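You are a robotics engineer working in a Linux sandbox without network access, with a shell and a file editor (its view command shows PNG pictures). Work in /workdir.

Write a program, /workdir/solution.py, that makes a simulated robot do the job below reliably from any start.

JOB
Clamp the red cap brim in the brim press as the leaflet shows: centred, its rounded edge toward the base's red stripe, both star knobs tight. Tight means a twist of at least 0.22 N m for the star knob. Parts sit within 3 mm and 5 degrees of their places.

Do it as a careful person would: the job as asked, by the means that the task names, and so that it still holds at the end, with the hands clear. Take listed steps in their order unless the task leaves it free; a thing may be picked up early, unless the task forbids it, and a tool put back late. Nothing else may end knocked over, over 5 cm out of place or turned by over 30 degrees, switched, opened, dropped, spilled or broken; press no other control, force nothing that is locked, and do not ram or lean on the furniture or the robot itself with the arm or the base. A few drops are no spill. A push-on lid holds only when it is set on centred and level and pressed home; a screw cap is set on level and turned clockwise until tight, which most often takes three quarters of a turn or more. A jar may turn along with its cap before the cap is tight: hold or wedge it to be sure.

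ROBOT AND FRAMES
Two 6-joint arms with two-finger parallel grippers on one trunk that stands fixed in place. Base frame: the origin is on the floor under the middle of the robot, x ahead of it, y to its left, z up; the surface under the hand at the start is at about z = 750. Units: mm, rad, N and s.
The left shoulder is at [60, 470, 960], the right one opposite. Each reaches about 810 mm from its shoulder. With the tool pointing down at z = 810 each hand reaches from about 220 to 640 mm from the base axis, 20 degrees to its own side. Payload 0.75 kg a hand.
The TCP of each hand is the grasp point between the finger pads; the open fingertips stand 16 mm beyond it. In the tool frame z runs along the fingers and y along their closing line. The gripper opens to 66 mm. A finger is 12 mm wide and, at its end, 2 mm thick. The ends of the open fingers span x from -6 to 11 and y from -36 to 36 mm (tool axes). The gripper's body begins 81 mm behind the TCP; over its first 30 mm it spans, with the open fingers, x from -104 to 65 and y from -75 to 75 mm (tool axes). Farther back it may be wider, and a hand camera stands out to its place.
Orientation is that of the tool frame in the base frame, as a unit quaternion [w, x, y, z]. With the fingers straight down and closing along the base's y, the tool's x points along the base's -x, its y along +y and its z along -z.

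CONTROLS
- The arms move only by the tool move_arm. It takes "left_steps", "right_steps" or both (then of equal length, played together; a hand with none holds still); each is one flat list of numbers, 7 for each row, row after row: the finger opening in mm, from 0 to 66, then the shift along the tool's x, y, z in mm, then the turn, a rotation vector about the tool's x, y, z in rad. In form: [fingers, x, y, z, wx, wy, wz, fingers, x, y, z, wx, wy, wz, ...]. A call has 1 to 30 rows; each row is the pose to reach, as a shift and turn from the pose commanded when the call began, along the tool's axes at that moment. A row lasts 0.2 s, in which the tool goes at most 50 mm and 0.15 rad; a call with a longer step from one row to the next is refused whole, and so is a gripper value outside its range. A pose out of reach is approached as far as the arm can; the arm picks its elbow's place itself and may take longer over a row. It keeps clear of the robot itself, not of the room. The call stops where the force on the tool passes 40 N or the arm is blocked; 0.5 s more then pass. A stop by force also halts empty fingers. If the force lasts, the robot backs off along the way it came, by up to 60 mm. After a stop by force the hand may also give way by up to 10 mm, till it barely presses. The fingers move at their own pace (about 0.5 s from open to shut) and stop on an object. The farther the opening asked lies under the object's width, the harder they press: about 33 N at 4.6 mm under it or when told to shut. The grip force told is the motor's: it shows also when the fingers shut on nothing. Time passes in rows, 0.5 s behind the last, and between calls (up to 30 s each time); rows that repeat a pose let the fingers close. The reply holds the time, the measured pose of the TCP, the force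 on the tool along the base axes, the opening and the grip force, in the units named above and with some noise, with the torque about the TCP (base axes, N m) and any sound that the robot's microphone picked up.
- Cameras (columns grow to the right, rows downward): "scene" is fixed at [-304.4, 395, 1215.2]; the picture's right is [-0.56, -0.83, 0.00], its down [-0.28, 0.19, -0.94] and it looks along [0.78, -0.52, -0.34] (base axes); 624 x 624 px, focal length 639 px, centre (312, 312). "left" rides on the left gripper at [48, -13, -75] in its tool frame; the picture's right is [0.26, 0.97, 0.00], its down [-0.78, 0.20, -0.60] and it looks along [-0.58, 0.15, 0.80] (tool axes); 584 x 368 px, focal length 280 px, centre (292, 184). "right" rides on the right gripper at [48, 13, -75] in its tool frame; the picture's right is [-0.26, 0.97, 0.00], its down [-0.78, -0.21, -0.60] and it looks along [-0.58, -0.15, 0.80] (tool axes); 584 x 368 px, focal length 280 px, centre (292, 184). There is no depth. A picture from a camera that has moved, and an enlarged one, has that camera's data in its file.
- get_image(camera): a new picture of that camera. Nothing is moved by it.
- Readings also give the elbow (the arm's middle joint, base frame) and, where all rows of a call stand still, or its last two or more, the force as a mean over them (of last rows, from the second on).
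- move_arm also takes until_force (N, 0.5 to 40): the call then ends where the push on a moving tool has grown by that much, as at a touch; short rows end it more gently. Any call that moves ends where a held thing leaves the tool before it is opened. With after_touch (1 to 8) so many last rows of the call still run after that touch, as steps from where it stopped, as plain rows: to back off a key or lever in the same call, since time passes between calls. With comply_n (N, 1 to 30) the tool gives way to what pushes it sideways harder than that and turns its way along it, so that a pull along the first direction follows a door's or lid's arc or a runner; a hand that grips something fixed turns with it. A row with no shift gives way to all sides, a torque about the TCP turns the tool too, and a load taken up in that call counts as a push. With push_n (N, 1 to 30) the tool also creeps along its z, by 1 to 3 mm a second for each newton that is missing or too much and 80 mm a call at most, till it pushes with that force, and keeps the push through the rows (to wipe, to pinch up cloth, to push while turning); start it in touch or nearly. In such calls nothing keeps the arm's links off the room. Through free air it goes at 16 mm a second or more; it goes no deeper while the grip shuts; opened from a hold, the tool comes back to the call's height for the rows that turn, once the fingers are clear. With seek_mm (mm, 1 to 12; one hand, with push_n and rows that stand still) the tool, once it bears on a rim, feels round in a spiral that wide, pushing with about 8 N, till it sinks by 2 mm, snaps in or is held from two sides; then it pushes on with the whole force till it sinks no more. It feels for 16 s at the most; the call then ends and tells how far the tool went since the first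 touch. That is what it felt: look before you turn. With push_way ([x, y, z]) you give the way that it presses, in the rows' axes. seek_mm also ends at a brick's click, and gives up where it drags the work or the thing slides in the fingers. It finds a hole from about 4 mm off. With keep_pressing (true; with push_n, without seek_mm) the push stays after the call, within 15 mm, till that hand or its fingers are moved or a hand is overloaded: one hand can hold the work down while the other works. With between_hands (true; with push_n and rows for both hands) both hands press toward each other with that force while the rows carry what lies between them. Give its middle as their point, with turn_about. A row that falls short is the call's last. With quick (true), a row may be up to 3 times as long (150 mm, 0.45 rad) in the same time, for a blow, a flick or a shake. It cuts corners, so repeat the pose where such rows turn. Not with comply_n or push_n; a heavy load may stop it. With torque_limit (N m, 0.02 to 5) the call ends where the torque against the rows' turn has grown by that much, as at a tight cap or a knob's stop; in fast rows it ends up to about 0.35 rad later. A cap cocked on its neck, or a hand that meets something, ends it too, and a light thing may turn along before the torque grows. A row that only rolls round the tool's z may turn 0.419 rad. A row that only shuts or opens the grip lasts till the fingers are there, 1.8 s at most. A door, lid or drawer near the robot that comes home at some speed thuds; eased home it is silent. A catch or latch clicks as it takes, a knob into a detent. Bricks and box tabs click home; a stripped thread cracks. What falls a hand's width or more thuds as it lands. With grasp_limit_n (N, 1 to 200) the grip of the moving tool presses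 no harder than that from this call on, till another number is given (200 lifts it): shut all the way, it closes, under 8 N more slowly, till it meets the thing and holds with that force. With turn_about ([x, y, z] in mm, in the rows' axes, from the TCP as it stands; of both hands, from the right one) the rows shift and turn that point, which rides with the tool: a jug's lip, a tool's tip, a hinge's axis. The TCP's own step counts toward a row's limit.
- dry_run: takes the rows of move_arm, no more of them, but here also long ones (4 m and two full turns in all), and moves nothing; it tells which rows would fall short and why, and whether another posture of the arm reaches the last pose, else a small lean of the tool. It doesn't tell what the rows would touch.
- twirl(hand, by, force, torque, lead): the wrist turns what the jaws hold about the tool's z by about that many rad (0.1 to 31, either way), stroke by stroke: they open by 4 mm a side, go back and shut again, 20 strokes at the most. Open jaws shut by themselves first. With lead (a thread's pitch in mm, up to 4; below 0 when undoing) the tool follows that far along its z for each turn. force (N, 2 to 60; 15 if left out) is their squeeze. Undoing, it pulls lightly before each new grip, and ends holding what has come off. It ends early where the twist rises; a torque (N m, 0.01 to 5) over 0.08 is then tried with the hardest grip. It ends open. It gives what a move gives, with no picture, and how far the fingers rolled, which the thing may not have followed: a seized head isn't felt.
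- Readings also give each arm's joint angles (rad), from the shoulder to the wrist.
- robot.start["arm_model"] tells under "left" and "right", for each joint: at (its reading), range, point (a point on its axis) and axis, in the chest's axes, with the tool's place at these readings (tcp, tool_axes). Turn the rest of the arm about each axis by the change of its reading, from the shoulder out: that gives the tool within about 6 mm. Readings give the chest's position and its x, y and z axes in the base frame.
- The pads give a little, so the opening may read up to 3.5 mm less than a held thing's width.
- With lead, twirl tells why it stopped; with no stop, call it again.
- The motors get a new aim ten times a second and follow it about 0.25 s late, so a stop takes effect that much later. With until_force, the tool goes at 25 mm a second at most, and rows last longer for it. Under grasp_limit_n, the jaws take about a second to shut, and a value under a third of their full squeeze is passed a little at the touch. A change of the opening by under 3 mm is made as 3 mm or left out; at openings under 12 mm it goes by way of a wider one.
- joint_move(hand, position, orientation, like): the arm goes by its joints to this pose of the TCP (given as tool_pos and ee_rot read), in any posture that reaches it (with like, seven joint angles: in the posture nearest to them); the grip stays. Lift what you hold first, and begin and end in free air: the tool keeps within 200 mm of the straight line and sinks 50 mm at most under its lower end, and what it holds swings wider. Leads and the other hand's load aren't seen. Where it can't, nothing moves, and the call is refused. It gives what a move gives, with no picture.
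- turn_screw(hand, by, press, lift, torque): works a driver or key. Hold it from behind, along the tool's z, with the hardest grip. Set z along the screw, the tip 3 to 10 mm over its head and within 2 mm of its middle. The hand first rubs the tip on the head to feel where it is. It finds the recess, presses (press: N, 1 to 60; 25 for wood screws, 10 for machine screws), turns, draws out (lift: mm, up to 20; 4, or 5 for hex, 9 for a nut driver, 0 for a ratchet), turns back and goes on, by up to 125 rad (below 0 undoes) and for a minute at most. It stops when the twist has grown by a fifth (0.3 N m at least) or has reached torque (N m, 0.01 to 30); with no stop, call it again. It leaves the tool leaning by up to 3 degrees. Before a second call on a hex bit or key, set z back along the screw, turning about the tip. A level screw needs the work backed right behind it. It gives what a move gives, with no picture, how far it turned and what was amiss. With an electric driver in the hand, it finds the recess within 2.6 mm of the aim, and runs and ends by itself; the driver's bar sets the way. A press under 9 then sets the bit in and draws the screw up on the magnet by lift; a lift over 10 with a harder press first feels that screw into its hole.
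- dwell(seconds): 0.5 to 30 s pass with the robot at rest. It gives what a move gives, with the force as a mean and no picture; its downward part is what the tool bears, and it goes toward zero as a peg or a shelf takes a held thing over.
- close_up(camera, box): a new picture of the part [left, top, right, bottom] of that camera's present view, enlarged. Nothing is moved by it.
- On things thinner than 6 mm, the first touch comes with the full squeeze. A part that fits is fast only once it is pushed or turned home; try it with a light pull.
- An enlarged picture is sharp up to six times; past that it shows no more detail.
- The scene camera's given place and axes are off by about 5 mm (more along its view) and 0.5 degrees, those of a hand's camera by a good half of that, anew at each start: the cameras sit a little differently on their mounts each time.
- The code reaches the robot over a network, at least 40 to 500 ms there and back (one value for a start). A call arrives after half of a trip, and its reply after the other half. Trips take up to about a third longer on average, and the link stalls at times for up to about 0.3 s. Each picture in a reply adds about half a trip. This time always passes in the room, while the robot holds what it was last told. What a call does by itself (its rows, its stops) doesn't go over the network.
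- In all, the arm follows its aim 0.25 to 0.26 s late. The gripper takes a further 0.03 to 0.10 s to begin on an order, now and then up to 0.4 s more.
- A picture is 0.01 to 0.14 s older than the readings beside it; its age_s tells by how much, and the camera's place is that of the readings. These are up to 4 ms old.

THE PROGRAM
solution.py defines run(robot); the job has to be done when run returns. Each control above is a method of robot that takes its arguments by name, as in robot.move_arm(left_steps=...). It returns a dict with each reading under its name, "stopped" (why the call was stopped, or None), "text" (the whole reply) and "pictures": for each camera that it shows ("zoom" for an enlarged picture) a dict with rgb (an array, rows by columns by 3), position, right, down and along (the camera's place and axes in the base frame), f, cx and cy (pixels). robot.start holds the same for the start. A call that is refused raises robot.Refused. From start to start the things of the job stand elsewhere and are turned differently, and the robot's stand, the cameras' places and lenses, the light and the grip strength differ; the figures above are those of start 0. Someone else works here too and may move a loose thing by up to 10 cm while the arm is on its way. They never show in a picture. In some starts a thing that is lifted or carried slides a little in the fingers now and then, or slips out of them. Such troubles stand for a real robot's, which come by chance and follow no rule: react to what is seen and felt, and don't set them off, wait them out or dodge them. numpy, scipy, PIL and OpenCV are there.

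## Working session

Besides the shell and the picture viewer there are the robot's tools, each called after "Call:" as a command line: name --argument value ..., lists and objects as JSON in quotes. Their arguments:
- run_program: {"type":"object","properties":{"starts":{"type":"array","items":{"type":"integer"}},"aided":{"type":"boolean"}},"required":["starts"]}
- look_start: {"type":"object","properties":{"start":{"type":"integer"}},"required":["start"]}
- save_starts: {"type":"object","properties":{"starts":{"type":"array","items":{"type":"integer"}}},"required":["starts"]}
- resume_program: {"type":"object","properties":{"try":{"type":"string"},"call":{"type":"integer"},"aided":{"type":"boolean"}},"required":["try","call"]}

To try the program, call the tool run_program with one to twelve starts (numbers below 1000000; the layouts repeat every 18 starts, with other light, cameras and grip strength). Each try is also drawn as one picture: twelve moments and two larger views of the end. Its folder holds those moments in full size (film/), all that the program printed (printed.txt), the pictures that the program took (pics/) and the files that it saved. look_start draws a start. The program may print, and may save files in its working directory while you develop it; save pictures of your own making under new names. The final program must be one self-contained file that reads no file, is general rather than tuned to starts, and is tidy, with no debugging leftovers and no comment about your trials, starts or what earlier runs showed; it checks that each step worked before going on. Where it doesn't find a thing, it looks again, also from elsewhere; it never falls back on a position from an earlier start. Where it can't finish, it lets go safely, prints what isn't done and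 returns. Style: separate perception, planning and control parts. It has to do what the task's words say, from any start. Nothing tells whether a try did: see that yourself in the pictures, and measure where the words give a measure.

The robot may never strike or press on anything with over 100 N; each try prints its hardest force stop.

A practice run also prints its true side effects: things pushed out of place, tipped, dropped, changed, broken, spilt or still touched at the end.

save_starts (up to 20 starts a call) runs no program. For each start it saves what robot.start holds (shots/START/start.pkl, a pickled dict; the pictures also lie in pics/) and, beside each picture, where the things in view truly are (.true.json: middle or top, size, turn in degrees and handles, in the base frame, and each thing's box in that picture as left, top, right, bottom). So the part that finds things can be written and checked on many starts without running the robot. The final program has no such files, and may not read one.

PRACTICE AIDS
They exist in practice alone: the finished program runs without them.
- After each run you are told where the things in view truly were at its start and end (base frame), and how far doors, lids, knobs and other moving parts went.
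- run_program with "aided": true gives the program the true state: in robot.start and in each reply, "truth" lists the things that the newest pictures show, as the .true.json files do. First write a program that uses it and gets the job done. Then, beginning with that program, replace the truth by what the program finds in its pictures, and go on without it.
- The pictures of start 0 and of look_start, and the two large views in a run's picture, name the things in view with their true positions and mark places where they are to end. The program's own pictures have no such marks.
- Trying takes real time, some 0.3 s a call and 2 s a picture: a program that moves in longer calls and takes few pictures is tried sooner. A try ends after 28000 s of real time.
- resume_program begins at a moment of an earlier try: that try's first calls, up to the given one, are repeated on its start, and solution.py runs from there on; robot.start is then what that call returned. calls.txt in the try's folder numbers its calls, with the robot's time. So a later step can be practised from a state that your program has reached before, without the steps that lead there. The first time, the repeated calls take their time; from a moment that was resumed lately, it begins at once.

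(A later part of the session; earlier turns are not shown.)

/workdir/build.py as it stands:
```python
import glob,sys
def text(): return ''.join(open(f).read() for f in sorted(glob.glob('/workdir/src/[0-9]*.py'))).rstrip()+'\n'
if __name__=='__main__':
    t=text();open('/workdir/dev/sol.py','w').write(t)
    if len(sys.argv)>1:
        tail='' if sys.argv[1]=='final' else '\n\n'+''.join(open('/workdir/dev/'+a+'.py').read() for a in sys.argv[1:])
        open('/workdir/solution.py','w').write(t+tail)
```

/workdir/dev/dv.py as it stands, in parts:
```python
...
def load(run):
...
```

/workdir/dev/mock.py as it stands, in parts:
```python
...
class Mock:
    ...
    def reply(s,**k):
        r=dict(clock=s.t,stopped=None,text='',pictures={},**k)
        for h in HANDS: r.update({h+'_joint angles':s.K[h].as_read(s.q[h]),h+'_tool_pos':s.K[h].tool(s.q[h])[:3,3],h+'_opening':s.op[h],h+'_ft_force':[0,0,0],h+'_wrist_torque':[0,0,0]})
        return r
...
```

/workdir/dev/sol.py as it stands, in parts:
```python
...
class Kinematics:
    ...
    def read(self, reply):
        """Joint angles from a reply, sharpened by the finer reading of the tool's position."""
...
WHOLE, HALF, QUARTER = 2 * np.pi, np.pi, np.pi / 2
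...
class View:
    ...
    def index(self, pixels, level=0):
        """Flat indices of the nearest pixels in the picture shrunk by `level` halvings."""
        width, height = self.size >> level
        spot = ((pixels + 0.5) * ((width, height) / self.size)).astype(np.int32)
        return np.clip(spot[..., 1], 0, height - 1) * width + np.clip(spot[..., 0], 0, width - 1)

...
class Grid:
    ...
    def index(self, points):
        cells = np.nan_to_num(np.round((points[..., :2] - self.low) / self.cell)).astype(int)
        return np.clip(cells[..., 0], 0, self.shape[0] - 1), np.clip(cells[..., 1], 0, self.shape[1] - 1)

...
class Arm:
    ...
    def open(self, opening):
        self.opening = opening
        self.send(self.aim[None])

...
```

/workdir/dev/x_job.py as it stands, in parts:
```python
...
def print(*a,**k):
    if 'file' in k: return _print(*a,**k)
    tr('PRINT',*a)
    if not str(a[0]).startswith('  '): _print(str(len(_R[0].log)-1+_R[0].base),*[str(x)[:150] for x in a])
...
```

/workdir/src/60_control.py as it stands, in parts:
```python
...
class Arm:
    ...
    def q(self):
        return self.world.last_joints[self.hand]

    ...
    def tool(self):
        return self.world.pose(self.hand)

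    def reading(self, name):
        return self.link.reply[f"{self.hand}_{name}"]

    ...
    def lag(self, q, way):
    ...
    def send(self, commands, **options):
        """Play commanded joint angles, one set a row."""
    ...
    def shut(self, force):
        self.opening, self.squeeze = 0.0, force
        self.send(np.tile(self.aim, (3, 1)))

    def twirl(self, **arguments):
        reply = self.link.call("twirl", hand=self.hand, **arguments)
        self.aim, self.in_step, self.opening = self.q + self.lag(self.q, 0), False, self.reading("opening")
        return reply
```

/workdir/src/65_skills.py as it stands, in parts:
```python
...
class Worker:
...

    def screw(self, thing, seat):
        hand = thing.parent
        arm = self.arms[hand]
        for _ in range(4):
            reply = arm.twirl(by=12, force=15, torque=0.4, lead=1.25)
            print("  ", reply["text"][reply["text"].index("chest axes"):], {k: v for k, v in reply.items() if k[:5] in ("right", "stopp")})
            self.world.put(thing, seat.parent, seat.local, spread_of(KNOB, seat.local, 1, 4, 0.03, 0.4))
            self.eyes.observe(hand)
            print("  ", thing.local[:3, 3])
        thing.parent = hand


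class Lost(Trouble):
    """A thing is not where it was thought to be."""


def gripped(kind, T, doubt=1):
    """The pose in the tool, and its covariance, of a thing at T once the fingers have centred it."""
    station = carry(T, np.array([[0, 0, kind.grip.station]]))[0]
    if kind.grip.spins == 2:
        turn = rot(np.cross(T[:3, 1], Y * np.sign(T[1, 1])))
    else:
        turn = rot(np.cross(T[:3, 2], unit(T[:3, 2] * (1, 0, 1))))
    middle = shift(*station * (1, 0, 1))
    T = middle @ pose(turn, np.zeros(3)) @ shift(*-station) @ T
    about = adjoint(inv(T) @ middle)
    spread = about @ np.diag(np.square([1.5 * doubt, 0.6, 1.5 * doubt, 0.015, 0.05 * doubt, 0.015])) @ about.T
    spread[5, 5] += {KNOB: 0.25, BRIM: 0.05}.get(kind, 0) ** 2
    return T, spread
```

```bash
cd /workdir; sed -n '/SET_DOWN/,/LET_GO/p' runs/017_start36/trace.txt | cut -c1-700; cd dev;  python - <<'E'
from dv import *
log=pickle.load(open('/workdir/runs/017_start36/log.pkl','rb'))
for i,e in enumerate(log):
    x=[(t['centre'],t['yaw'],t['tilt']) for t in e[2].get('truth',[]) if (t['name']=='star knob' and t['centre'][2]>800)]
    if x: print(i+201,e[0],x)
E
```

```text
[210 423s] SET_DOWN star knob star knob
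[211 427s]   at right [ 448.6 -102.6  889. ] miss [-2.2  0.3 -2. ] tilt 3 F [-5.5, -5.4, 0.8] op 34.6
[212 427s] see right 212 pres72 leaf100 B90 uppe81 star98 wash41
[213 431s]   at right [ 451.3 -102.7  866.1] miss [ 0.3 -0.3  4.1] tilt 3 F [3.5, 3.5, 12.1] op 34.6
[214 431s] see right 214 pres73 leaf100 B92 uppe84 star95
[214 431s] SCREW star knob star knob
[215 462s] PRINT    chest axes: [[1.0, 0.0, 0.0], [0.0, 1.0, 0.0], [0.0, 0.0, 1.0]]
fingers rolled: 2.321
strokes: 5
stopped: the arm has no room for the strokes {'stopped': 'the arm has no room for the strokes', 'right_tool_pos': [451.5, -97.3, 864.0], 'right_ee_rot': [-0.014, 0.916, 0.401, -0.007], 'right_ft_force': [4.0, 4.7, 1.5], 'right_wrist_torque': [-0.25, -0.24, -0.01], 'right_opening': 35.3, 'right_finger_force': 15.6, 'right_joint angles': [0.749, 0.761, 0.0, 1.054, 0.031, 1.33, 3.058], 'right_elbow': [243.1, -299.9, 1136.0]}
[216 462s] see right 216 pres79 B77 uppe21 lowe63 brim90 star88 star96 wash75
[216 462s] PRINT    [112.1307201    0.29952077  92.84662456]
[217 487s] PRINT    chest axes: [[1.0, 0.0, -0.0001], [0.0, 1.0, 0.0], [0.0001, 0.0, 1.0]]
fingers rolled: 0.052
strokes: 3
stopped: the arm has no room for the strokes {'stopped': 'the arm has no room for the strokes', 'right_tool_pos': [450.3, -98.0, 861.5], 'right_ee_rot': [-0.02, 0.918, 0.397, -0.009], 'right_ft_force': [-7.1, -6.8, 0.7], 'right_wrist_torque': [0.07, -0.25, 0.01], 'right_opening': 35.0, 'right_finger_force': 12.5, 'right_joint angles': [0.745, 0.759, 0.0, 1.066, 0.044, 1.321, 3.06], 'right_elbow': [243.1, -301.0, 1137.0]}
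[218 487s] see right 218 pres76 B82 uppe20 lowe61 brim93 star94 star93 wash74
[218 487s] PRINT    [112.04999951  -0.01162526  92.5130827 ]
[219 528s] PRINT    chest axes: [[1.0, 0.0, 0.0001], [0.0, 1.0, 0.0], [-0.0001, 0.0, 1.0]]
fingers rolled: 0.0
strokes: 0
stopped: the grip shut on nothing {'stopped': 'the grip shut on nothing', 'right_tool_pos': [452.5, -95.7, 846.7], 'right_ee_rot': [-0.02, 0.834, 0.552, -0.004], 'right_ft_force': [5.8, 5.4, 4.1], 'right_mean force': [2.21, 2.77, 2.67], 'right_wrist_torque': [0.0, 0.08, 0.05], 'right_opening': 33.4, 'right_finger_force': 12.5, 'right_joint angles': [0.747, 0.785, 0.0, 1.066, 0.044, 1.29, 2.705], 'right_elbow': [247.1, -297.1, 1130.0]}
[220 528s] see right 220 pres91 B90 uppe41 lowe80 brim90 slee100 star97 wash97
[220 528s] PRINT    [112.52196815   0.71931705  93.58008113]
[221 531s] PRINT    chest axes: [[1.0, 0.0, 0.0001], [0.0, 1.0, 0.0], [-0.0001, 0.0, 1.0]]
fingers rolled: 0.0
strokes: 0
stopped: the jaws are shut, and hold nothing {'stopped': 'the jaws are shut, and hold nothing', 'right_tool_pos': [452.5, -95.7, 846.8], 'right_ee_rot': [-0.02, 0.834, 0.551, 0.0], 'right_ft_force': [7.0, 6.7, 4.8], 'right_mean force': [5.27, 5.54, 4.56], 'right_wrist_torque': [-0.16, 0.01, -0.06], 'right_opening': 33.1, 'right_finger_force': 17.1, 'right_joint angles': [0.747, 0.78, 0.0, 1.077, 0.042, 1.279, 2.709], 'right_elbow': [246.1, -297.9, 1131.0]}
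[222 531s] see right 222 pres33 B84 uppe78 lowe90 brim80 slee100 star99 wash100
[222 531s] PRINT    [112.79469369   0.74835338  93.19575045]
[222 531s] LET_GO star knob star knob
209 move_arm [([400.0, -282.0, 820.0], -76.0, 0)]
210 get_image [([400.0, -282.0, 820.0], -76.0, 0)]
211 move_arm [([449.0, -102.0, 878.0], -40.0, 2)]
212 get_image [([449.0, -102.0, 877.0], -40.0, 2)]
213 move_arm [([452.0, -102.0, 855.0], -55.0, 0)]
214 get_image [([452.0, -102.0, 855.0], -55.0, 0)]
215 twirl [([452.0, -102.0, 854.0], 174.0, 0)]
216 get_image [([452.0, -102.0, 854.0], 174.0, 0)]
217 twirl [([452.0, -102.0, 854.0], 174.0, 0)]
218 get_image [([452.0, -102.0, 854.0], 174.0, 0)]
219 twirl [([452.0, -102.0, 854.0], 174.0, 0)]
220 get_image [([452.0, -102.0, 854.0], 174.0, 0)]
221 twirl [([452.0, -102.0, 854.0], 173.0, 0)]
222 get_image [([452.0, -102.0, 854.0], 173.0, 0)]
223 move_arm [([452.0, -102.0, 854.0], 173.0, 0)]
224 move_arm [([452.0, -102.0, 854.0], 173.0, 0)]
225 get_image [([452.0, -102.0, 854.0], 173.0, 0)]
```

```bash
cd /workdir && python - <<'E'
p='src/60_control.py';s=open(p).read()
old=s[s.index("    def twirl"):]
s=s.replace(old,'''    def roll(self, angle, step, **options):
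        """Turn the last joint alone, by about `step` a row."""
        angles = np.linspace(0, angle, 2 + int(abs(angle) / step))[1:]
        self.send(self.aim + np.outer(angles, np.eye(6)[5]), **options)
''')
open(p,'w').write(s)
p='src/65_skills.py';s=open(p).read()
old=s[s.index("    def screw"):s.index("class Lost")]
s=s.replace(old,'''    def screw(self, thing, seat):
        hand = thing.parent
        arm = self.arms[hand]
        def say(*a):
            x=[(t['centre'],t['yaw'],t['tilt']) for t in self.link.reply.get('truth',[]) if (t['name']=='star knob' and t['centre'][2]>800) or t['name']=='press base']
            print("  ", *a, 'q5 %.2f lag %.3f' % (arm.q[5], (arm.aim-arm.q)[5]), arm.tool[:3, 3].round(1), arm.reading("ft_force"), arm.reading("wrist_torque"), arm.reading("opening"), x)
        stroke = 4 * WHOLE / 6
        for _ in range(14):
            try:
                arm.roll(2.2 - arm.aim[5], 0.145, torque_limit=0.12)
                say("turned")
            except Trouble as e:
                say(e, self.link.reply["text"][-200:])
                break
            arm.open(52)
            arm.roll(-stroke, 0.4)
            say("back")
            arm.shut(200)
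        arm.aim = arm.q + arm.lag(arm.q, 0)
        for _ in range(14):
            arm.roll(0.06, 0.03)
            say("more")
            if abs(arm.reading("wrist_torque")[2]) > 0.9:
                break
        raise SystemError


''')
open(p,'w').write(s)
E
python build.py log x_job
```

```text
(no output)
```

Call:
resume_program --try "016_start36" --call 201 --aided true

```text
start 36: the program ran to its end; ended at 548 s after 52 calls; force stops 0; side effects: upper mould is still touched; star knob0 is still touched; picture: runs/018_start36/film.png
truly, at the start (base frame, mm): press base middle [319.0, 32.0, 796.0], turned 8.0 degrees; lower mould middle [274.0, 193.0, 783.0], turned -143.0 degrees; cap brim middle [418.0, 207.0, 788.0], turned -90.0 degrees; upper mould middle [365.0, -345.0, 780.0], turned 0.0 degrees; stop sleeve middle [449.0, -298.0, 785.0], turned -87.0 degrees; washer middle [345.0, -225.0, 769.0], turned -90.0 degrees; stop sleeve middle [472.0, -241.0, 785.0], turned 0.0 degrees; washer middle [345.0, -280.0, 769.0], turned -90.0 degrees; star knob middle [404.0, -281.0, 771.0], turned -77.0 degrees; star knob middle [252.0, -187.0, 763.0], turned 0.0 degrees; clamp board middle [365.0, -285.0, 761.0], turned -90.0 degrees; brim board middle [358.0, 207.0, 777.0], turned -90.0 degrees; brim press leaflet middle [694.0, -10.0, 883.0], turned -78.0 degrees; cap brush middle [459.0, -478.0, 766.0], turned -62.0 degrees
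truly, at the end (base frame, mm): press base middle [350.0, -56.0, 797.0], turned -27.0 degrees; lower mould middle [350.0, -56.0, 789.0], turned 153.0 degrees; cap brim middle [351.0, -53.0, 798.0], turned -27.0 degrees; upper mould middle [351.0, -56.0, 811.0], turned -27.0 degrees; stop sleeve middle [450.0, -107.0, 791.0], turned -159.0 degrees; washer middle [251.0, -5.0, 834.0], turned 40.0 degrees; stop sleeve middle [250.0, -5.0, 791.0], turned 15.0 degrees; washer middle [450.0, -107.0, 833.0], turned -105.0 degrees; star knob middle [450.0, -106.0, 850.0], turned -163.0 degrees; star knob middle [252.0, -187.0, 763.0], turned 0.0 degrees; clamp board middle [363.0, -286.0, 761.0], turned -90.0 degrees; brim press leaflet middle [694.0, -10.0, 883.0], turned -78.0 degrees; brim board middle [358.0, 207.0, 777.0], turned -90.0 degrees; box lid middle [513.0, 458.0, 850.0], turned -88.0 degrees; baseball cap middle [544.0, 454.0, 824.0], its own corners [[415.0, 534.0, 788.0], [415.0, 391.0, 777.0], [623.0, 380.0, 810.0], [620.0, 516.0, 832.0]], 71% lying open; baseball cap middle [522.0, 464.0, 799.0], its own corners [[373.0, 530.0, 765.0], [383.0, 380.0, 763.0], [593.0, 388.0, 765.0], [650.0, 557.0, 812.0]], 68% lying open
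truly, parts that move: lint roller roll turns from 0 (shut) to 360 (open) degrees: 0 at the start, 0 to 0 on the way, 0 at the end
"solution.py", line 2186, in g
    return f(s,*a,**k)
  File "solution.py", line 1990, in screw
    raise SystemError
SystemError
```

```bash
cd /workdir; sed -n '/SCREW/,$p' runs/018_start36/trace.txt | grep -v "SHUT\|OPEN\|^ " | sed 's/PRINT *//; s/\.0,/,/g; s/\.0\]/]/g; s/  */ /g' | cut -c1-260
```

```text
[214 431s] SCREW star knob star knob
[215 436s] turned q5 2.19 lag 0.013 [ 452.1 -100.9 865.1] [5, 5.5, 8.6] [0.12, 0.01, 0.15] 34.6 [([351, -54, 796], -25, 0), ([452, -102, 855], -159, 0)]
[217 441s] back q5 -1.98 lag -0.013 [ 449.6 -105.1 858.2] [-8.9, -7.9, 0.3] [0.03, -0.08, -0.11] 51.7 [([351, -54, 796], -25, 0), ([452, -102, 855], -160, 0)]
[219 454s] turned q5 2.19 lag 0.011 [ 451.1 -104.9 855.3] [3.3, 1.7, 1.7] [0.28, 0.2, 0.15] 32.7 [([351, -54, 796], -26, 0), ([452, -103, 854], -40, 0)]
[221 458s] back q5 -1.98 lag -0.013 [ 450.8 -106.1 855.4] [-0.3, 0.8, 0.6] [-0.02, 0.01, -0.06] 52.4 [([351, -54, 796], -26, 0), ([452, -103, 854], -40, 0)]
[223 468s] turned q5 2.19 lag 0.010 [ 450.6 -103.8 853. ] [4.3, 3.2, 1] [0.33, 0.39, 0.1] 31.9 [([351, -55, 796], -26, 0), ([451, -104, 853], 80, 0)]
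[225 472s] back q5 -1.97 lag -0.015 [ 449.8 -105.8 853.2] [1.6, 1.6, -0.9] [-0.03, 0.03, -0.05] 52.1 [([351, -55, 796], -26, 0), ([451, -104, 853], 80, 0)]
[227 483s] turned q5 2.19 lag 0.013 [ 449.8 -106.7 850.8] [-1.2, -2.5, -0.5] [0.19, 0, 0.15] 31.5 [([350, -56, 796], -26, 0), ([451, -105, 852], -160, 0)]
[229 487s] back q5 -1.98 lag -0.010 [ 450.1 -107.4 851.4] [-3.5, -2, -0.6] [0.04, -0.08, -0.07] 52.4 [([350, -56, 796], -26, 0), ([451, -105, 852], -160, 0)]
[231 500s] turned q5 2.19 lag 0.010 [ 449.7 -106.3 849.6] [1.4, 1.8, 0.2] [0.13, 0.29, 0.13] 31.2 [([350, -56, 796], -26, 0), ([450, -106, 851], -40, 0)]
[233 504s] back q5 -1.97 lag -0.015 [ 450.6 -106.1 851.6] [1.6, 2, -0.9] [-0.06, -0.02, -0.06] 52.4 [([350, -56, 796], -26, 0), ([450, -106, 851], -40, 0)]
[235 513s] turned q5 2.19 lag 0.008 [ 449.6 -106.6 849.4] [7.3, 4.2, 0.2] [0.11, 0.37, 0.15] 31.5 [([350, -56, 796], -26, 0), ([450, -106, 850], 80, 0)]
[237 517s] back q5 -1.98 lag -0.012 [ 450.2 -106.6 849.9] [7.1, 6.1, -0.4] [0.01, 0.08, -0.12] 52.4 [([350, -56, 796], -26, 0), ([450, -106, 850], 80, 0)]
[239 529s] the right arm was stopped: stopped in row 25 (right hand): the torque grew by the amount asked; the commanded pose is now the measured one tion: [0.1, -0, 960.1]
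chest axes: [[1, 0, 0], [0, 1, 0], [0, 0, 1]]
stopped in row 25 (right hand): the torque grew by the amount asked; the commanded pose is now the measured one q5 1.43 lag 0.000 [ 449.4 -106.6 848.1] [-6.6, -6.1, -0.5] [0.55, -0.63, -0.21] 31.5 [([350, -56, 797], -27, 0), ([450, -106, 850], -116, 0)]
[240 530s] more q5 1.47 lag 0.020 [ 449.4 -106.6 848.1] [-4.8, -5.1, -0.1] [0.65, -0.52, 0.22] 31.5 [([350, -56, 797], -27, 0), ([450, -106, 850], -119, 0)]
[241 532s] more q5 1.52 lag 0.023 [ 449.4 -106.6 848.1] [-5, -5.6, 0.8] [0.65, -0.52, 0.19] 31.5 [([350, -56, 797], -27, 0), ([450, -106, 850], -122, 0)]
[242 533s] more q5 1.58 lag 0.025 [ 449.4 -106.6 848. ] [0.4, -1, 0.7] [0.58, -0.37, 0.27] 31.5 [([350, -56, 797], -27, 0), ([450, -106, 850], -125, 0)]
[243 534s] more q5 1.64 lag 0.024 [ 449.4 -106.6 848. ] [-4.4, -5, 1.2] [0.67, -0.47, 0.29] 31.5 [([350, -56, 797], -27, 0), ([450, -106, 850], -129, 0)]
[244 536s] more q5 1.70 lag 0.025 [ 449.5 -106.5 848. ] [-1, -0.8, -0.1] [0.6, -0.38, 0.36] 31.5 [([350, -56, 797], -27, 0), ([450, -106, 850], -132, 0)]
[245 537s] more q5 1.76 lag 0.025 [ 449.4 -106.5 848.1] [-5.1, -4.6, 0.2] [0.66, -0.44, 0.39] 31.2 [([350, -56, 797], -27, 0), ([450, -106, 850], -136, 0)]
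[246 538s] more q5 1.82 lag 0.031 [ 449.4 -106.4 848.1] [-4.5, -4.6, 0.9] [0.68, -0.36, 0.47] 31.5 [([350, -56, 797], -27, 0), ([450, -106, 850], -139, 0)]
[247 540s] more q5 1.87 lag 0.034 [ 449.5 -106.4 848.1] [-0.5, -1.3, -0.2] [0.63, -0.3, 0.44] 31.5 [([350, -56, 797], -27, 0), ([450, -106, 850], -142, 0)]
[248 541s] more q5 1.94 lag 0.032 [ 449.6 -106.2 848.2] [0.9, -0.5, -0.3] [0.58, -0.34, 0.48] 31.5 [([350, -56, 797], -27, 0), ([450, -106, 850], -146, 0)]
[249 542s] more q5 2.00 lag 0.033 [ 449.7 -106.2 848.2] [0.9, -0.9, -0.4] [0.63, -0.31, 0.46] 31.5 [([350, -56, 797], -27, 0), ([450, -106, 850], -149, 1)]
[250 544s] more q5 2.06 lag 0.032 [ 449.7 -106.2 848.3] [0.7, -1.9, 0.4] [0.62, -0.33, 0.43] 31.5 [([350, -56, 797], -27, 0), ([450, -106, 850], -153, 1)]
[251 545s] more q5 2.12 lag 0.027 [ 449.5 -106.2 848.4] [4.1, 2.3, -0.4] [0.56, -0.22, 0.47] 31.5 [([350, -56, 797], -27, 0), ([450, -106, 850], -156, 0)]
[252 546s] more q5 2.18 lag 0.030 [ 449.5 -106.2 848.3] [1.4, 0.1, 1.1] [0.64, -0.19, 0.46] 31.5 [([350, -56, 797], -27, 0), ([450, -106, 850], -160, 0)]
[253 548s] more q5 2.24 lag 0.030 [ 449.4 -106.1 848.4] [0.9, -1.3, -0.7] [0.67, -0.25, 0.49] 31.5 [([350, -56, 797], -27, 0), ([450, -106, 850], -163, 0)]
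[253 548s] Traceback (most recent call last):
SystemError

[253 548s] END real 535
```

```bash
cd /workdir && wc -l src/*.py && cat build.py && cat src/00_head.py src/10_geometry.py
```

```text
    29 src/00_head.py
   187 src/10_geometry.py
   131 src/20_shapes.py
   102 src/25_kinds.py
    49 src/28_colour.py
   356 src/30_vision.py
   192 src/35_world.py
   258 src/40_eyes.py
   349 src/50_planning.py
   120 src/60_control.py
   236 src/65_skills.py
   105 src/70_job.py
  2114 total
import glob,sys
def text(): return ''.join(open(f).read() for f in sorted(glob.glob('/workdir/src/[0-9]*.py'))).rstrip()+'\n'
if __name__=='__main__':
    t=text();open('/workdir/dev/sol.py','w').write(t)
    if len(sys.argv)>1:
        tail='' if sys.argv[1]=='final' else '\n\n'+''.join(open('/workdir/dev/'+a+'.py').read() for a in sys.argv[1:])
        open('/workdir/solution.py','w').write(t+tail)
"""Clamp the cap brim in the brim press.

The order is the leaflet's: lower mould, brim, two sleeves, upper mould, two washers, two knobs.

  Geometry    rigid motions, the arms' kinematics and the shapes of the things
  Perception  finds the things in the hand cameras' pictures and calibrates the arms on them
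  Planning    chooses grasps, regrasps, camera poses, paths and a place for the base
  Control     moves the arms, closes the loop on the readings, grips and screws
  Job         the steps, each one checked before the next

Units are mm, rad and N. A pose is a 4 x 4 matrix. A twist is a shift and a rotation vector.
"""
import itertools
from dataclasses import dataclass, field
from functools import cached_property

import cv2
import numpy as np
from scipy import ndimage
from scipy.spatial.transform import Rotation

HANDS = ("left", "right")
TABLE = 750.0
X, Y, Z = np.eye(3)


class Trouble(Exception):
    """A step did not work out; the message says what was seen or felt."""


# ======================================================================================
# Geometry: rigid motions
# ======================================================================================

def rot(vector):
    """Rotation matrices of rotation vectors."""
    return Rotation.from_rotvec(np.array(vector, float)).as_matrix()


def rotvec(matrix):
    """Rotation vectors of rotation matrices."""
    return Rotation.from_matrix(np.array(matrix)).as_rotvec()


def axis_turn(axis, angle):
    """Poses turned by these angles about coordinate axis 0, 1 or 2."""
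    angle = np.asarray(angle, float)
    i, j = (axis + 1) % 3, (axis + 2) % 3
    out = np.zeros(angle.shape + (4, 4))
    out[..., axis, axis] = out[..., 3, 3] = 1
    out[..., i, i] = out[..., j, j] = np.cos(angle)
    out[..., j, i] = np.sin(angle)
    out[..., i, j] = -out[..., j, i]
    return out


def turn_x(angle):
    return axis_turn(0, angle)


def turn_y(angle):
    return axis_turn(1, angle)


def turn_z(angle):
    return axis_turn(2, angle)


def pose(rotation, position):
    rotation, position = np.asarray(rotation, float), np.asarray(position, float)
    out = np.zeros(np.broadcast_shapes(rotation.shape[:-2], position.shape[:-1]) + (4, 4))
    out[..., :3, :3], out[..., :3, 3], out[..., 3, 3] = rotation, position, 1
    return out


def shift(x=0.0, y=0.0, z=0.0):
    return pose(np.eye(3), np.stack(np.broadcast_arrays(x, y, z), -1))


def inv(T):
    back = np.swapaxes(T[..., :3, :3], -1, -2)
    return pose(back, -(back @ T[..., :3, 3:])[..., 0])


def carry(T, points):
    """The points (n x 3) as moved by one pose or by each of many."""
    return points @ np.swapaxes(T[..., :3, :3], -1, -2) + T[..., None, :3, 3]


def nudge(twist):
    twist = np.asarray(twist, float)
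    return pose(rot(twist[..., 3:]), twist[..., :3])


def offset(A, B):
    """The twist, in A's axes, that takes pose A to pose B."""
    step = inv(A) @ B
    return np.concatenate([step[..., :3, 3], rotvec(step[..., :3, :3])], -1)


def adjoint(T):
    """Maps a twist in T's own axes to one in its parent's."""
    out = np.kron(np.eye(2), T[:3, :3])
    out[:3, 3:] = np.cross(T[:3, 3], T[:3, :3].T).T
    return out


def square_up(matrix):
    """The rotation nearest to a matrix of rounded numbers."""
    u, _, vt = np.linalg.svd(np.asarray(matrix, float))
    return u @ vt


def norm(vectors):
    return np.linalg.norm(vectors, axis=-1)


def unit(vectors):
    vectors = np.asarray(vectors, float)
    return vectors / np.maximum(norm(vectors), 1e-9)[..., None]


def wrap(angle):
    return (angle + np.pi) % (2 * np.pi) - np.pi


def heading(vector):
    return np.arctan2(vector[..., 1], vector[..., 0])


def tool_down(yaw, lean=0.0):
    """The tool pointing down, its camera facing the heading `yaw`, its fingers leant that way."""
    return turn_z(yaw) @ turn_y(np.pi - np.asarray(lean))


# ======================================================================================
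# Geometry: the arms as their motors read them
# ======================================================================================

class Kinematics:
    """Waist, shoulder, elbow and a spherical wrist; all angles are zero with the arm upright."""

    JOINTS = [0, 1, 3, 4, 5, 6]

    def __init__(self, start, hand):
        model = start["arm_model"][hand]
        points = np.array(model["point"])[self.JOINTS] + np.round(start["chest position"])
        tcp = model["tcp"] + np.round(start["chest position"])
        self.hand = hand
        self.shoulder = points[1]
        self.lengths = norm(np.diff([points[1], points[2], points[4], tcp], axis=0))
        side = np.sign(model["axis"][0][2])
        self.sign = np.array([side, 1, 1, side, 1, side])
        self.start_tool = pose(square_up(np.transpose(model["tool_axes"])), tcp)
        self.zero = self.solve(self.start_tool) - self.sign * np.array(model["at"])[self.JOINTS]
        self.zero[[0, 3, 4, 5]] = 0
        ends = np.array(model["range"])[self.JOINTS].T * self.sign + self.zero
        self.low, self.high = ends.min(0), ends.max(0)

    def links(self, q):
        """The frames after each joint, and last the tool."""
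        q = np.moveaxis(np.asarray(q, float), -1, 0)
        upper, fore, hand = self.lengths
        steps = [shift(*self.shoulder) @ turn_z(q[0]), turn_y(q[1]), shift(z=upper) @ turn_y(q[2]),
                 shift(z=fore) @ turn_z(q[3]), turn_y(q[4]), turn_z(q[5]), shift(z=hand)]
        return list(itertools.accumulate(steps, np.matmul))

    def tool(self, q):
        return self.links(q)[-1]

    def screws(self, q):
        """The joints' twists about the base frame's origin, one a column."""
        links = self.links(q)
        axes = np.array([link[:3, k] for link, k in zip(links, (2, 1, 1, 2, 1, 2))])
        return np.hstack([np.cross([link[:3, 3] for link in links[:6]], axes), axes]).T

    def solve(self, T):
        """Joint angles for tool poses, elbow up and wrist bent down; NaN beyond the reach."""
        upper, fore, hand = self.lengths
        wrist = T[..., :3, 3] - hand * T[..., :3, 2] - self.shoulder
        waist, span = heading(wrist), norm(wrist)
        with np.errstate(invalid="ignore"):
            elbow = np.arccos((span ** 2 - upper ** 2 - fore ** 2) / (2 * upper * fore))
        shoulder = (np.arctan2(norm(wrist[..., :2]), wrist[..., 2])
                    - np.arctan2(fore * np.sin(elbow), upper + fore * np.cos(elbow)))
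        rest = turn_y(-shoulder - elbow) @ turn_z(-waist) @ T
        return np.stack([waist, shoulder, elbow, np.arctan2(rest[..., 1, 2], rest[..., 0, 2]),
                         np.arccos(np.clip(rest[..., 2, 2], -1, 1)),
                         np.arctan2(rest[..., 2, 1], -rest[..., 2, 0])], -1)

    def loads(self, q):
        """The arm's weight about each joint, as a share of the most that joint bears."""
        links = self.links(q)
        at = [link[..., :3, 3] for link in links]
        masses = [(1, 0.8, (at[1] + at[2]) / 2), (2, 0.9, (at[2] + at[4]) / 2),
                  (5, 1.0, at[6] - 120 * links[6][..., :3, 2])]
        out = np.zeros(np.shape(q))
        for joint, axis, most in ((1, 1, 1000), (2, 1, 500), (3, 2, 100), (4, 1, 100)):
            moment = sum(mass * np.cross(place - at[joint], -Z)
                         for link, mass, place in masses if link >= joint)
            out[..., joint] = (moment * links[joint][..., :3, axis]).sum(-1) / most
        return out

    def read(self, reply):
        """Joint angles from a reply, sharpened by the finer reading of the tool's position."""
        q = self.sign * np.array(reply[self.hand + "_joint angles"])[self.JOINTS] + self.zero
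        position = self.tool(q)[:3, 3]
        screws = self.screws(q)
        slope = screws[:3] + np.cross(screws[3:].T, position).T
        miss = reply[self.hand + "_tool_pos"] - position
        return q + slope.T @ np.linalg.solve(slope @ slope.T + 200 ** 2 * np.eye(3), miss)

    def as_read(self, q):
        """Joint angles in the robot's own convention."""
        return np.insert((q - self.zero) * self.sign, 2, 0.0)
```

```bash
cd /workdir && cat src/20_shapes.py src/25_kinds.py
```

```text
# ======================================================================================
# Geometry: the shapes of the things (origin under the middle, long side along x)
# ======================================================================================

class Mesh:
    """A solid made of lofts. A loft is a stack of outlines; a hollow one closes on itself."""

    def __init__(self, *lofts, hollow=()):
        vertices, faces = [], []
        for outlines, looped in [(a, False) for a in lofts] + [(a, True) for a in hollow]:
            outlines = np.asarray(outlines, float)
            index = np.arange(outlines[..., 0].size).reshape(outlines.shape[:2])
            a, d = (index, np.roll(index, -1, 0)) if looped else (index[:-1], index[1:])
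            b, c = np.roll(a, -1, 1), np.roll(d, -1, 1)
            corners = [(a, b, c), (a, c, d)]
            if not looped:
                first, last = index[0], index[-1]
                corners += [(first[0], first[2:], first[1:-1]), (last[0], last[1:-1], last[2:])]
            triangles = np.vstack([np.stack(np.broadcast_arrays(*three), -1).reshape(-1, 3)
                                   for three in corners])
            points = outlines.reshape(-1, 3)
            if np.linalg.det(points[triangles] - points.mean(0)).sum() < 0:
                triangles = triangles[:, ::-1]
            faces.append(triangles + sum(map(len, vertices)))
            vertices.append(points)
        self.vertices, self.faces = np.vstack(vertices), np.vstack(faces)
        self.middle = (self.vertices.min(0) + self.vertices.max(0)) / 2
        self.radius = norm(self.vertices - self.middle).max()
        a, b, c = np.moveaxis(self.vertices[self.faces], 1, 0)
        self.areas, self.normals = norm(np.cross(b - a, c - a)) / 2, unit(np.cross(b - a, c - a))
        sides = np.sort(self.faces[:, [0, 1, 1, 2, 2, 0]].reshape(-1, 2), 1)
        order = np.lexsort(sides.T)
        pairs = (order // 3).reshape(-1, 2)
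        bend = (self.normals[pairs[:, 0]] * self.normals[pairs[:, 1]]).sum(1)
        bent = bend < 0.99999
        self.edges, self.edge_faces = sides[order[::2]][bent], pairs[bent]
        self.creased = bend[bent] < 0.8

    def scatter(self, count):
        """Points spread evenly over the surface, and the normals there."""
        steps = np.arange(count) + 0.5
        face = np.searchsorted(np.cumsum(self.areas), steps / count * self.areas.sum())
        u, v = np.sqrt(steps * 0.7548777 % 1)[:, None], (steps * 0.5698403 % 1)[:, None]
        a, b, c = np.moveaxis(self.vertices[self.faces[face]], 1, 0)
        return a + u * (b - a) + u * v * (c - b), self.normals[face]


def stack(*levels):
    """A loft of rectangles, each given as (z, x from, x to, y from, y to)."""
    return [[(a, c, z), (b, c, z), (b, d, z), (a, d, z)] for z, a, b, c, d in levels]


def block(half_x, half_y, bottom, top, x=0.0, y=0.0):
    return stack(*[(z, x - half_x, x + half_x, y - half_y, y + half_y) for z in (bottom, top)])


def ribbon(x, half_y, bottom, top):
    """A loft along x of upright rectangles."""
    x, y, bottom, top = np.broadcast_arrays(x, half_y, bottom, top)
    return np.stack([np.c_[x, -y, bottom], np.c_[x, y, bottom], np.c_[x, y, top], np.c_[x, -y, top]], 1)


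def lathe(profile, sides=32, x=0.0, y=0.0):
    """A turned loft from (radius, z) pairs; a third number is the height of six lobes."""
    angle = np.arange(sides) * 2 * np.pi / sides
    rings = [(radius + sum(lobes) * np.cos(6 * angle), z) for radius, z, *lobes in profile]
    return [np.c_[x + r * np.cos(angle), y + r * np.sin(angle), np.full(sides, z)] for r, z in rings]


def tube(outer, inner, height, outer_chamfer, inner_chamfer):
    a, b = outer_chamfer, inner_chamfer
    return lathe([(outer - a, 0), (outer, a), (outer, height - a), (outer - a, height),
                  (inner + b, height), (inner, height - b), (inner, b), (inner + b, 0)])


PLATE_TOP, STUD_X, STUD_TOP = 14.0, 112.0, 93.0
BAR_BOTTOM, BAR_TOP = 29.0, 43.0
SLEEVE_LENGTH, WASHER_THICKNESS, KNOB_HEIGHT = 54.0, 3.0, 26.0
BOARD_TOP = 8.0


def base_mesh():
    lofts = [block(135, 42, 0, PLATE_TOP), block(130, 4.5, PLATE_TOP, PLATE_TOP + 0.1, y=-36)]
    for side in (-1, 1):
        lofts += [lathe([(3.8, PLATE_TOP), (3.9, STUD_TOP - 1), (2.9, STUD_TOP)], 20, x=side * STUD_X),
                  block(50, 1.9, PLATE_TOP, PLATE_TOP + 4.5, y=side * 26.8),
                  block(1.9, 16, PLATE_TOP, PLATE_TOP + 4.5, x=side * 83.5)]
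    return Mesh(*lofts)


def lower_mould_mesh():
    x = 95 * np.sin(np.linspace(-1, 1, 25) * np.arcsin(79.6 / 95))
    return Mesh(ribbon(x, 23, 0, np.sqrt(95 ** 2 - x ** 2) - 45))


def upper_mould_mesh():
    x = np.linspace(-69.7, 69.7, 19)
    arch = np.r_[0, np.sqrt(98 ** 2 - x ** 2) - 68.9, 0]
    holes = [lathe([(4.7, BAR_TOP - 0.05), (4.7, BAR_TOP + 0.02)], 20, x=side * STUD_X) for side in (-1, 1)]
    return Mesh(block(130, 20, BAR_BOTTOM, BAR_TOP),
                ribbon(np.r_[-77.2, x, 77.2], 20.05, arch, BAR_BOTTOM + 0.5), *holes)


def brim_mesh():
    """A curved shell; the rounded edge is toward -y and the section at x = 0 is centred."""
    t = np.sin(np.linspace(-1, 1, 41) * np.pi / 2)
    angle = t * np.arcsin(76.2 / 97.7)
    front = 38.7 - 67.8 * np.maximum(1 - np.abs(t) ** 2.52, 0) ** (1 / 2.17)
    back = 29.2 + 9.8 * t ** 2

    def edge(y, radius):
        return np.c_[radius * np.sin(angle), y, radius * np.cos(angle) - 59.9]

    return Mesh(np.stack([edge(front, 95.3), edge(back, 95.3), edge(back, 97.7), edge(front, 97.7)], 1))


def knob_mesh():
    star = lathe([(9.9, 9.5), (17.35, 12.8, 1.5), (17.35, 22.8, 1.5), (16.2, 24, 1.4), (3, KNOB_HEIGHT)], 48)
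    return Mesh(star, hollow=[lathe([(9.4, 0), (9.9, 0.5), (9.9, 9.5), (4.3, 9.5), (4.3, 1), (5.3, 0)], 24)])


def finger_mesh(side, levels, margin=0.0):
    """One finger in the tool's axes with the gripper shut."""
    return Mesh(stack(*[(z + margin * (z > 0), a - margin, b + margin, side * (c - margin), side * (d + margin))
                        for z, a, b, c, d in levels]))


FINGER_TIP = [(16, -1.8, 8.2, -0.1, 1.5), (-36, -20, 18.4, 4.9, 25)]
FINGER_ROOT = [(-36.1, -21, 19, 5, 27), (-42, -27, 23.5, 5.5, 27), (-52, -32, 26, 6.5, 27), (-82, -32, 26, 9, 27)]


WHOLE, HALF, QUARTER = 2 * np.pi, np.pi, np.pi / 2
WIDE_OPEN = 66.0


@dataclass(eq=False)
class Grip:
    """How a kind of thing is held: across its y, at a station on its z, the tool tilted about its y."""
    width: float
    opening: float                       # of the fingers on their way to it
    force: float
    station: float
    depths: dict                         # how far beyond the TCP the station may lie: what that costs
    most_tilt: int                       # degrees
    spins: int                           # the turns about its z that make no difference
    reversible: bool = False             # upside down makes no difference either
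    weight: float = 0.0
    bother: float = 3.0                  # what it costs to put it down and take it up again

    @cached_property
    def holds(self):
        """The tool's poses in the thing's axes, and the cost of each."""
        tilt, depth = np.meshgrid(np.radians(np.arange(-self.most_tilt, self.most_tilt + 1, 7.5)), list(self.depths))
        tilt, depth = tilt.ravel(), depth.ravel()
        poses = shift(z=self.station) @ tool_down(0, tilt) @ shift(-3.0 * (depth > 8), 0, -depth)
        return poses, np.array([self.depths[value] for value in depth])


@dataclass(eq=False)
class Kind:
    """What is known of a kind of thing before it is seen."""
    name: str
    mesh: Mesh
    coats: tuple                         # (materials, the points of the surface that show them)
    rests: tuple = ((0.0, WHOLE),)       # (roll about x, the turn after which it looks the same)
    lifts: tuple = (0.0,)                # heights above a board at which holders offer it
    round: bool = False                  # turns freely about its own z
    trusted: float = -np.inf             # the mesh is exact only above this z
    leans: bool = False                  # may lie aslant over the edge of a board
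    holders: tuple = ()                  # (half x, half y, top, x, y) of the posts that stand on it
    grip: Grip = None

    @cached_property
    def colours(self):
        return tuple(name for colours, _ in self.coats for name in colours)

    @cached_property
    def surface(self):
        return self.mesh.scatter(400)

    @cached_property
    def cloud(self):
        """Points about 2 mm apart on the thing and its holders."""
        meshes = [self.mesh] + [Mesh(block(a, b, 0, top, x, y)) for a, b, top, x, y in self.holders]
        return np.vstack([mesh.scatter(int(mesh.areas.sum() / 3))[0] for mesh in meshes])

    @cached_property
    def twins(self):
        """The motions after which the thing is as good as before."""
        spins = turn_z(np.arange(self.grip.spins) * WHOLE / self.grip.spins)
        flip = shift(z=2 * self.mesh.middle[2]) @ turn_x(HALF)
        return np.vstack([spins, flip @ spins]) if self.grip.reversible else spins

    def middle_at(self, T):
        return carry(T, self.mesh.middle[None])[..., 0, :]

    def resting(self, roll, yaw, x, y, floor):
        """The pose with the middle over (x, y) and the lowest point at the height `floor`."""
        rolled = turn_x(roll) @ shift(*-self.mesh.middle)
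        return shift(x, y, floor - carry(rolled, self.mesh.vertices)[:, 2].min()) @ turn_z(yaw) @ rolled


def all_over(*colours):
    return ((colours, lambda points: np.ones(len(points), bool)),)


BASE = Kind("press base", base_mesh(),
            ((("steel", "black"), lambda p: (p[:, 1] > -30) & (p[:, 2] < PLATE_TOP + 0.05)),
             (("stripe",), lambda p: (np.abs(p[:, 1] + 36) < 3) & (p[:, 2] > PLATE_TOP + 0.05))))
BRIM_BOARD = Kind("brim board", Mesh(block(130, 85, 0, BOARD_TOP)), all_over("board", "mould", "brim"),
                  ((0, HALF),), holders=((18, 45, 50, 55, 0),))
CLAMP_BOARD = Kind("clamp board", Mesh(block(145, 85, 0, BOARD_TOP)), all_over("board", "mould"), ((0, HALF),),
                   holders=tuple((3, 3, 23, x, y) for x in (-20, 70) for y in (5, 60)))
LEAFLET = Kind("leaflet", Mesh(stack((0, -210, 210, -96, -94), (265, -210, 210, 37, 39))), all_over("white"))
LOWER = Kind("lower mould", lower_mould_mesh(), all_over("mould"), ((0, HALF), (QUARTER, WHOLE)), leans=True,
             grip=Grip(46, WIDE_OPEN, 200, 34, {0: 0}, 45, 2, weight=1.6, bother=5))
UPPER = Kind("upper mould", upper_mould_mesh(), all_over("mould"), ((0, HALF), (QUARTER, WHOLE), (HALF, HALF)),
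             leans=True, grip=Grip(40, 60, 200, 36, {9: 0}, 37.5, 2, weight=1.2, bother=9))
BRIM = Kind("brim", brim_mesh(), all_over("brim"), ((0, WHOLE), (HALF, WHOLE)), lifts=(0, 11), leans=True,
            grip=Grip(58, WIDE_OPEN, 5, 36.5, {9: 0}, 45, 1, bother=7))
SLEEVE = Kind("sleeve", Mesh(hollow=[tube(10, 4.4, SLEEVE_LENGTH, 0.5, 1)]), all_over("white", "zinc"),
              ((0, 0), (QUARTER, HALF)), round=True, grip=Grip(20, 40, 200, 44, {5: 0, 11: 0.5}, 135, 24, True))
WASHER = Kind("washer", Mesh(hollow=[tube(12, 4.35, WASHER_THICKNESS, 0.5, 0.5)]), all_over("zinc", "white"),
              ((0, 0),), lifts=(0, 10), round=True,
              grip=Grip(24, 42, 200, 1.5, {12: 0, 15: 2}, 45, 24, True, bother=7))
KNOB = Kind("star knob", knob_mesh(),
            ((("black", "steel"), lambda p: p[:, 2] > 9.6), (("brass",), lambda p: p[:, 2] < 9.4)),
            ((0, WHOLE / 6), (1.0, WHOLE), (QUARTER, WHOLE), (HALF, WHOLE / 6)),
            grip=Grip(35, 56, 200, 18, {6: 0, 11: 0.7, 15: 2}, 180, 24, bother=2))
FINGERS = {side: Kind("finger", finger_mesh(side, FINGER_TIP), all_over("black"), trusted=-28) for side in (1, -1)}
FINGER_HULLS = {side: finger_mesh(side, FINGER_TIP + FINGER_ROOT, 0.7) for side in (1, -1)}
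GRIPPER_BODY = Mesh(stack((-81, -104, 65, -75, 75), (-200, -60, 40, -75, 75)))
```

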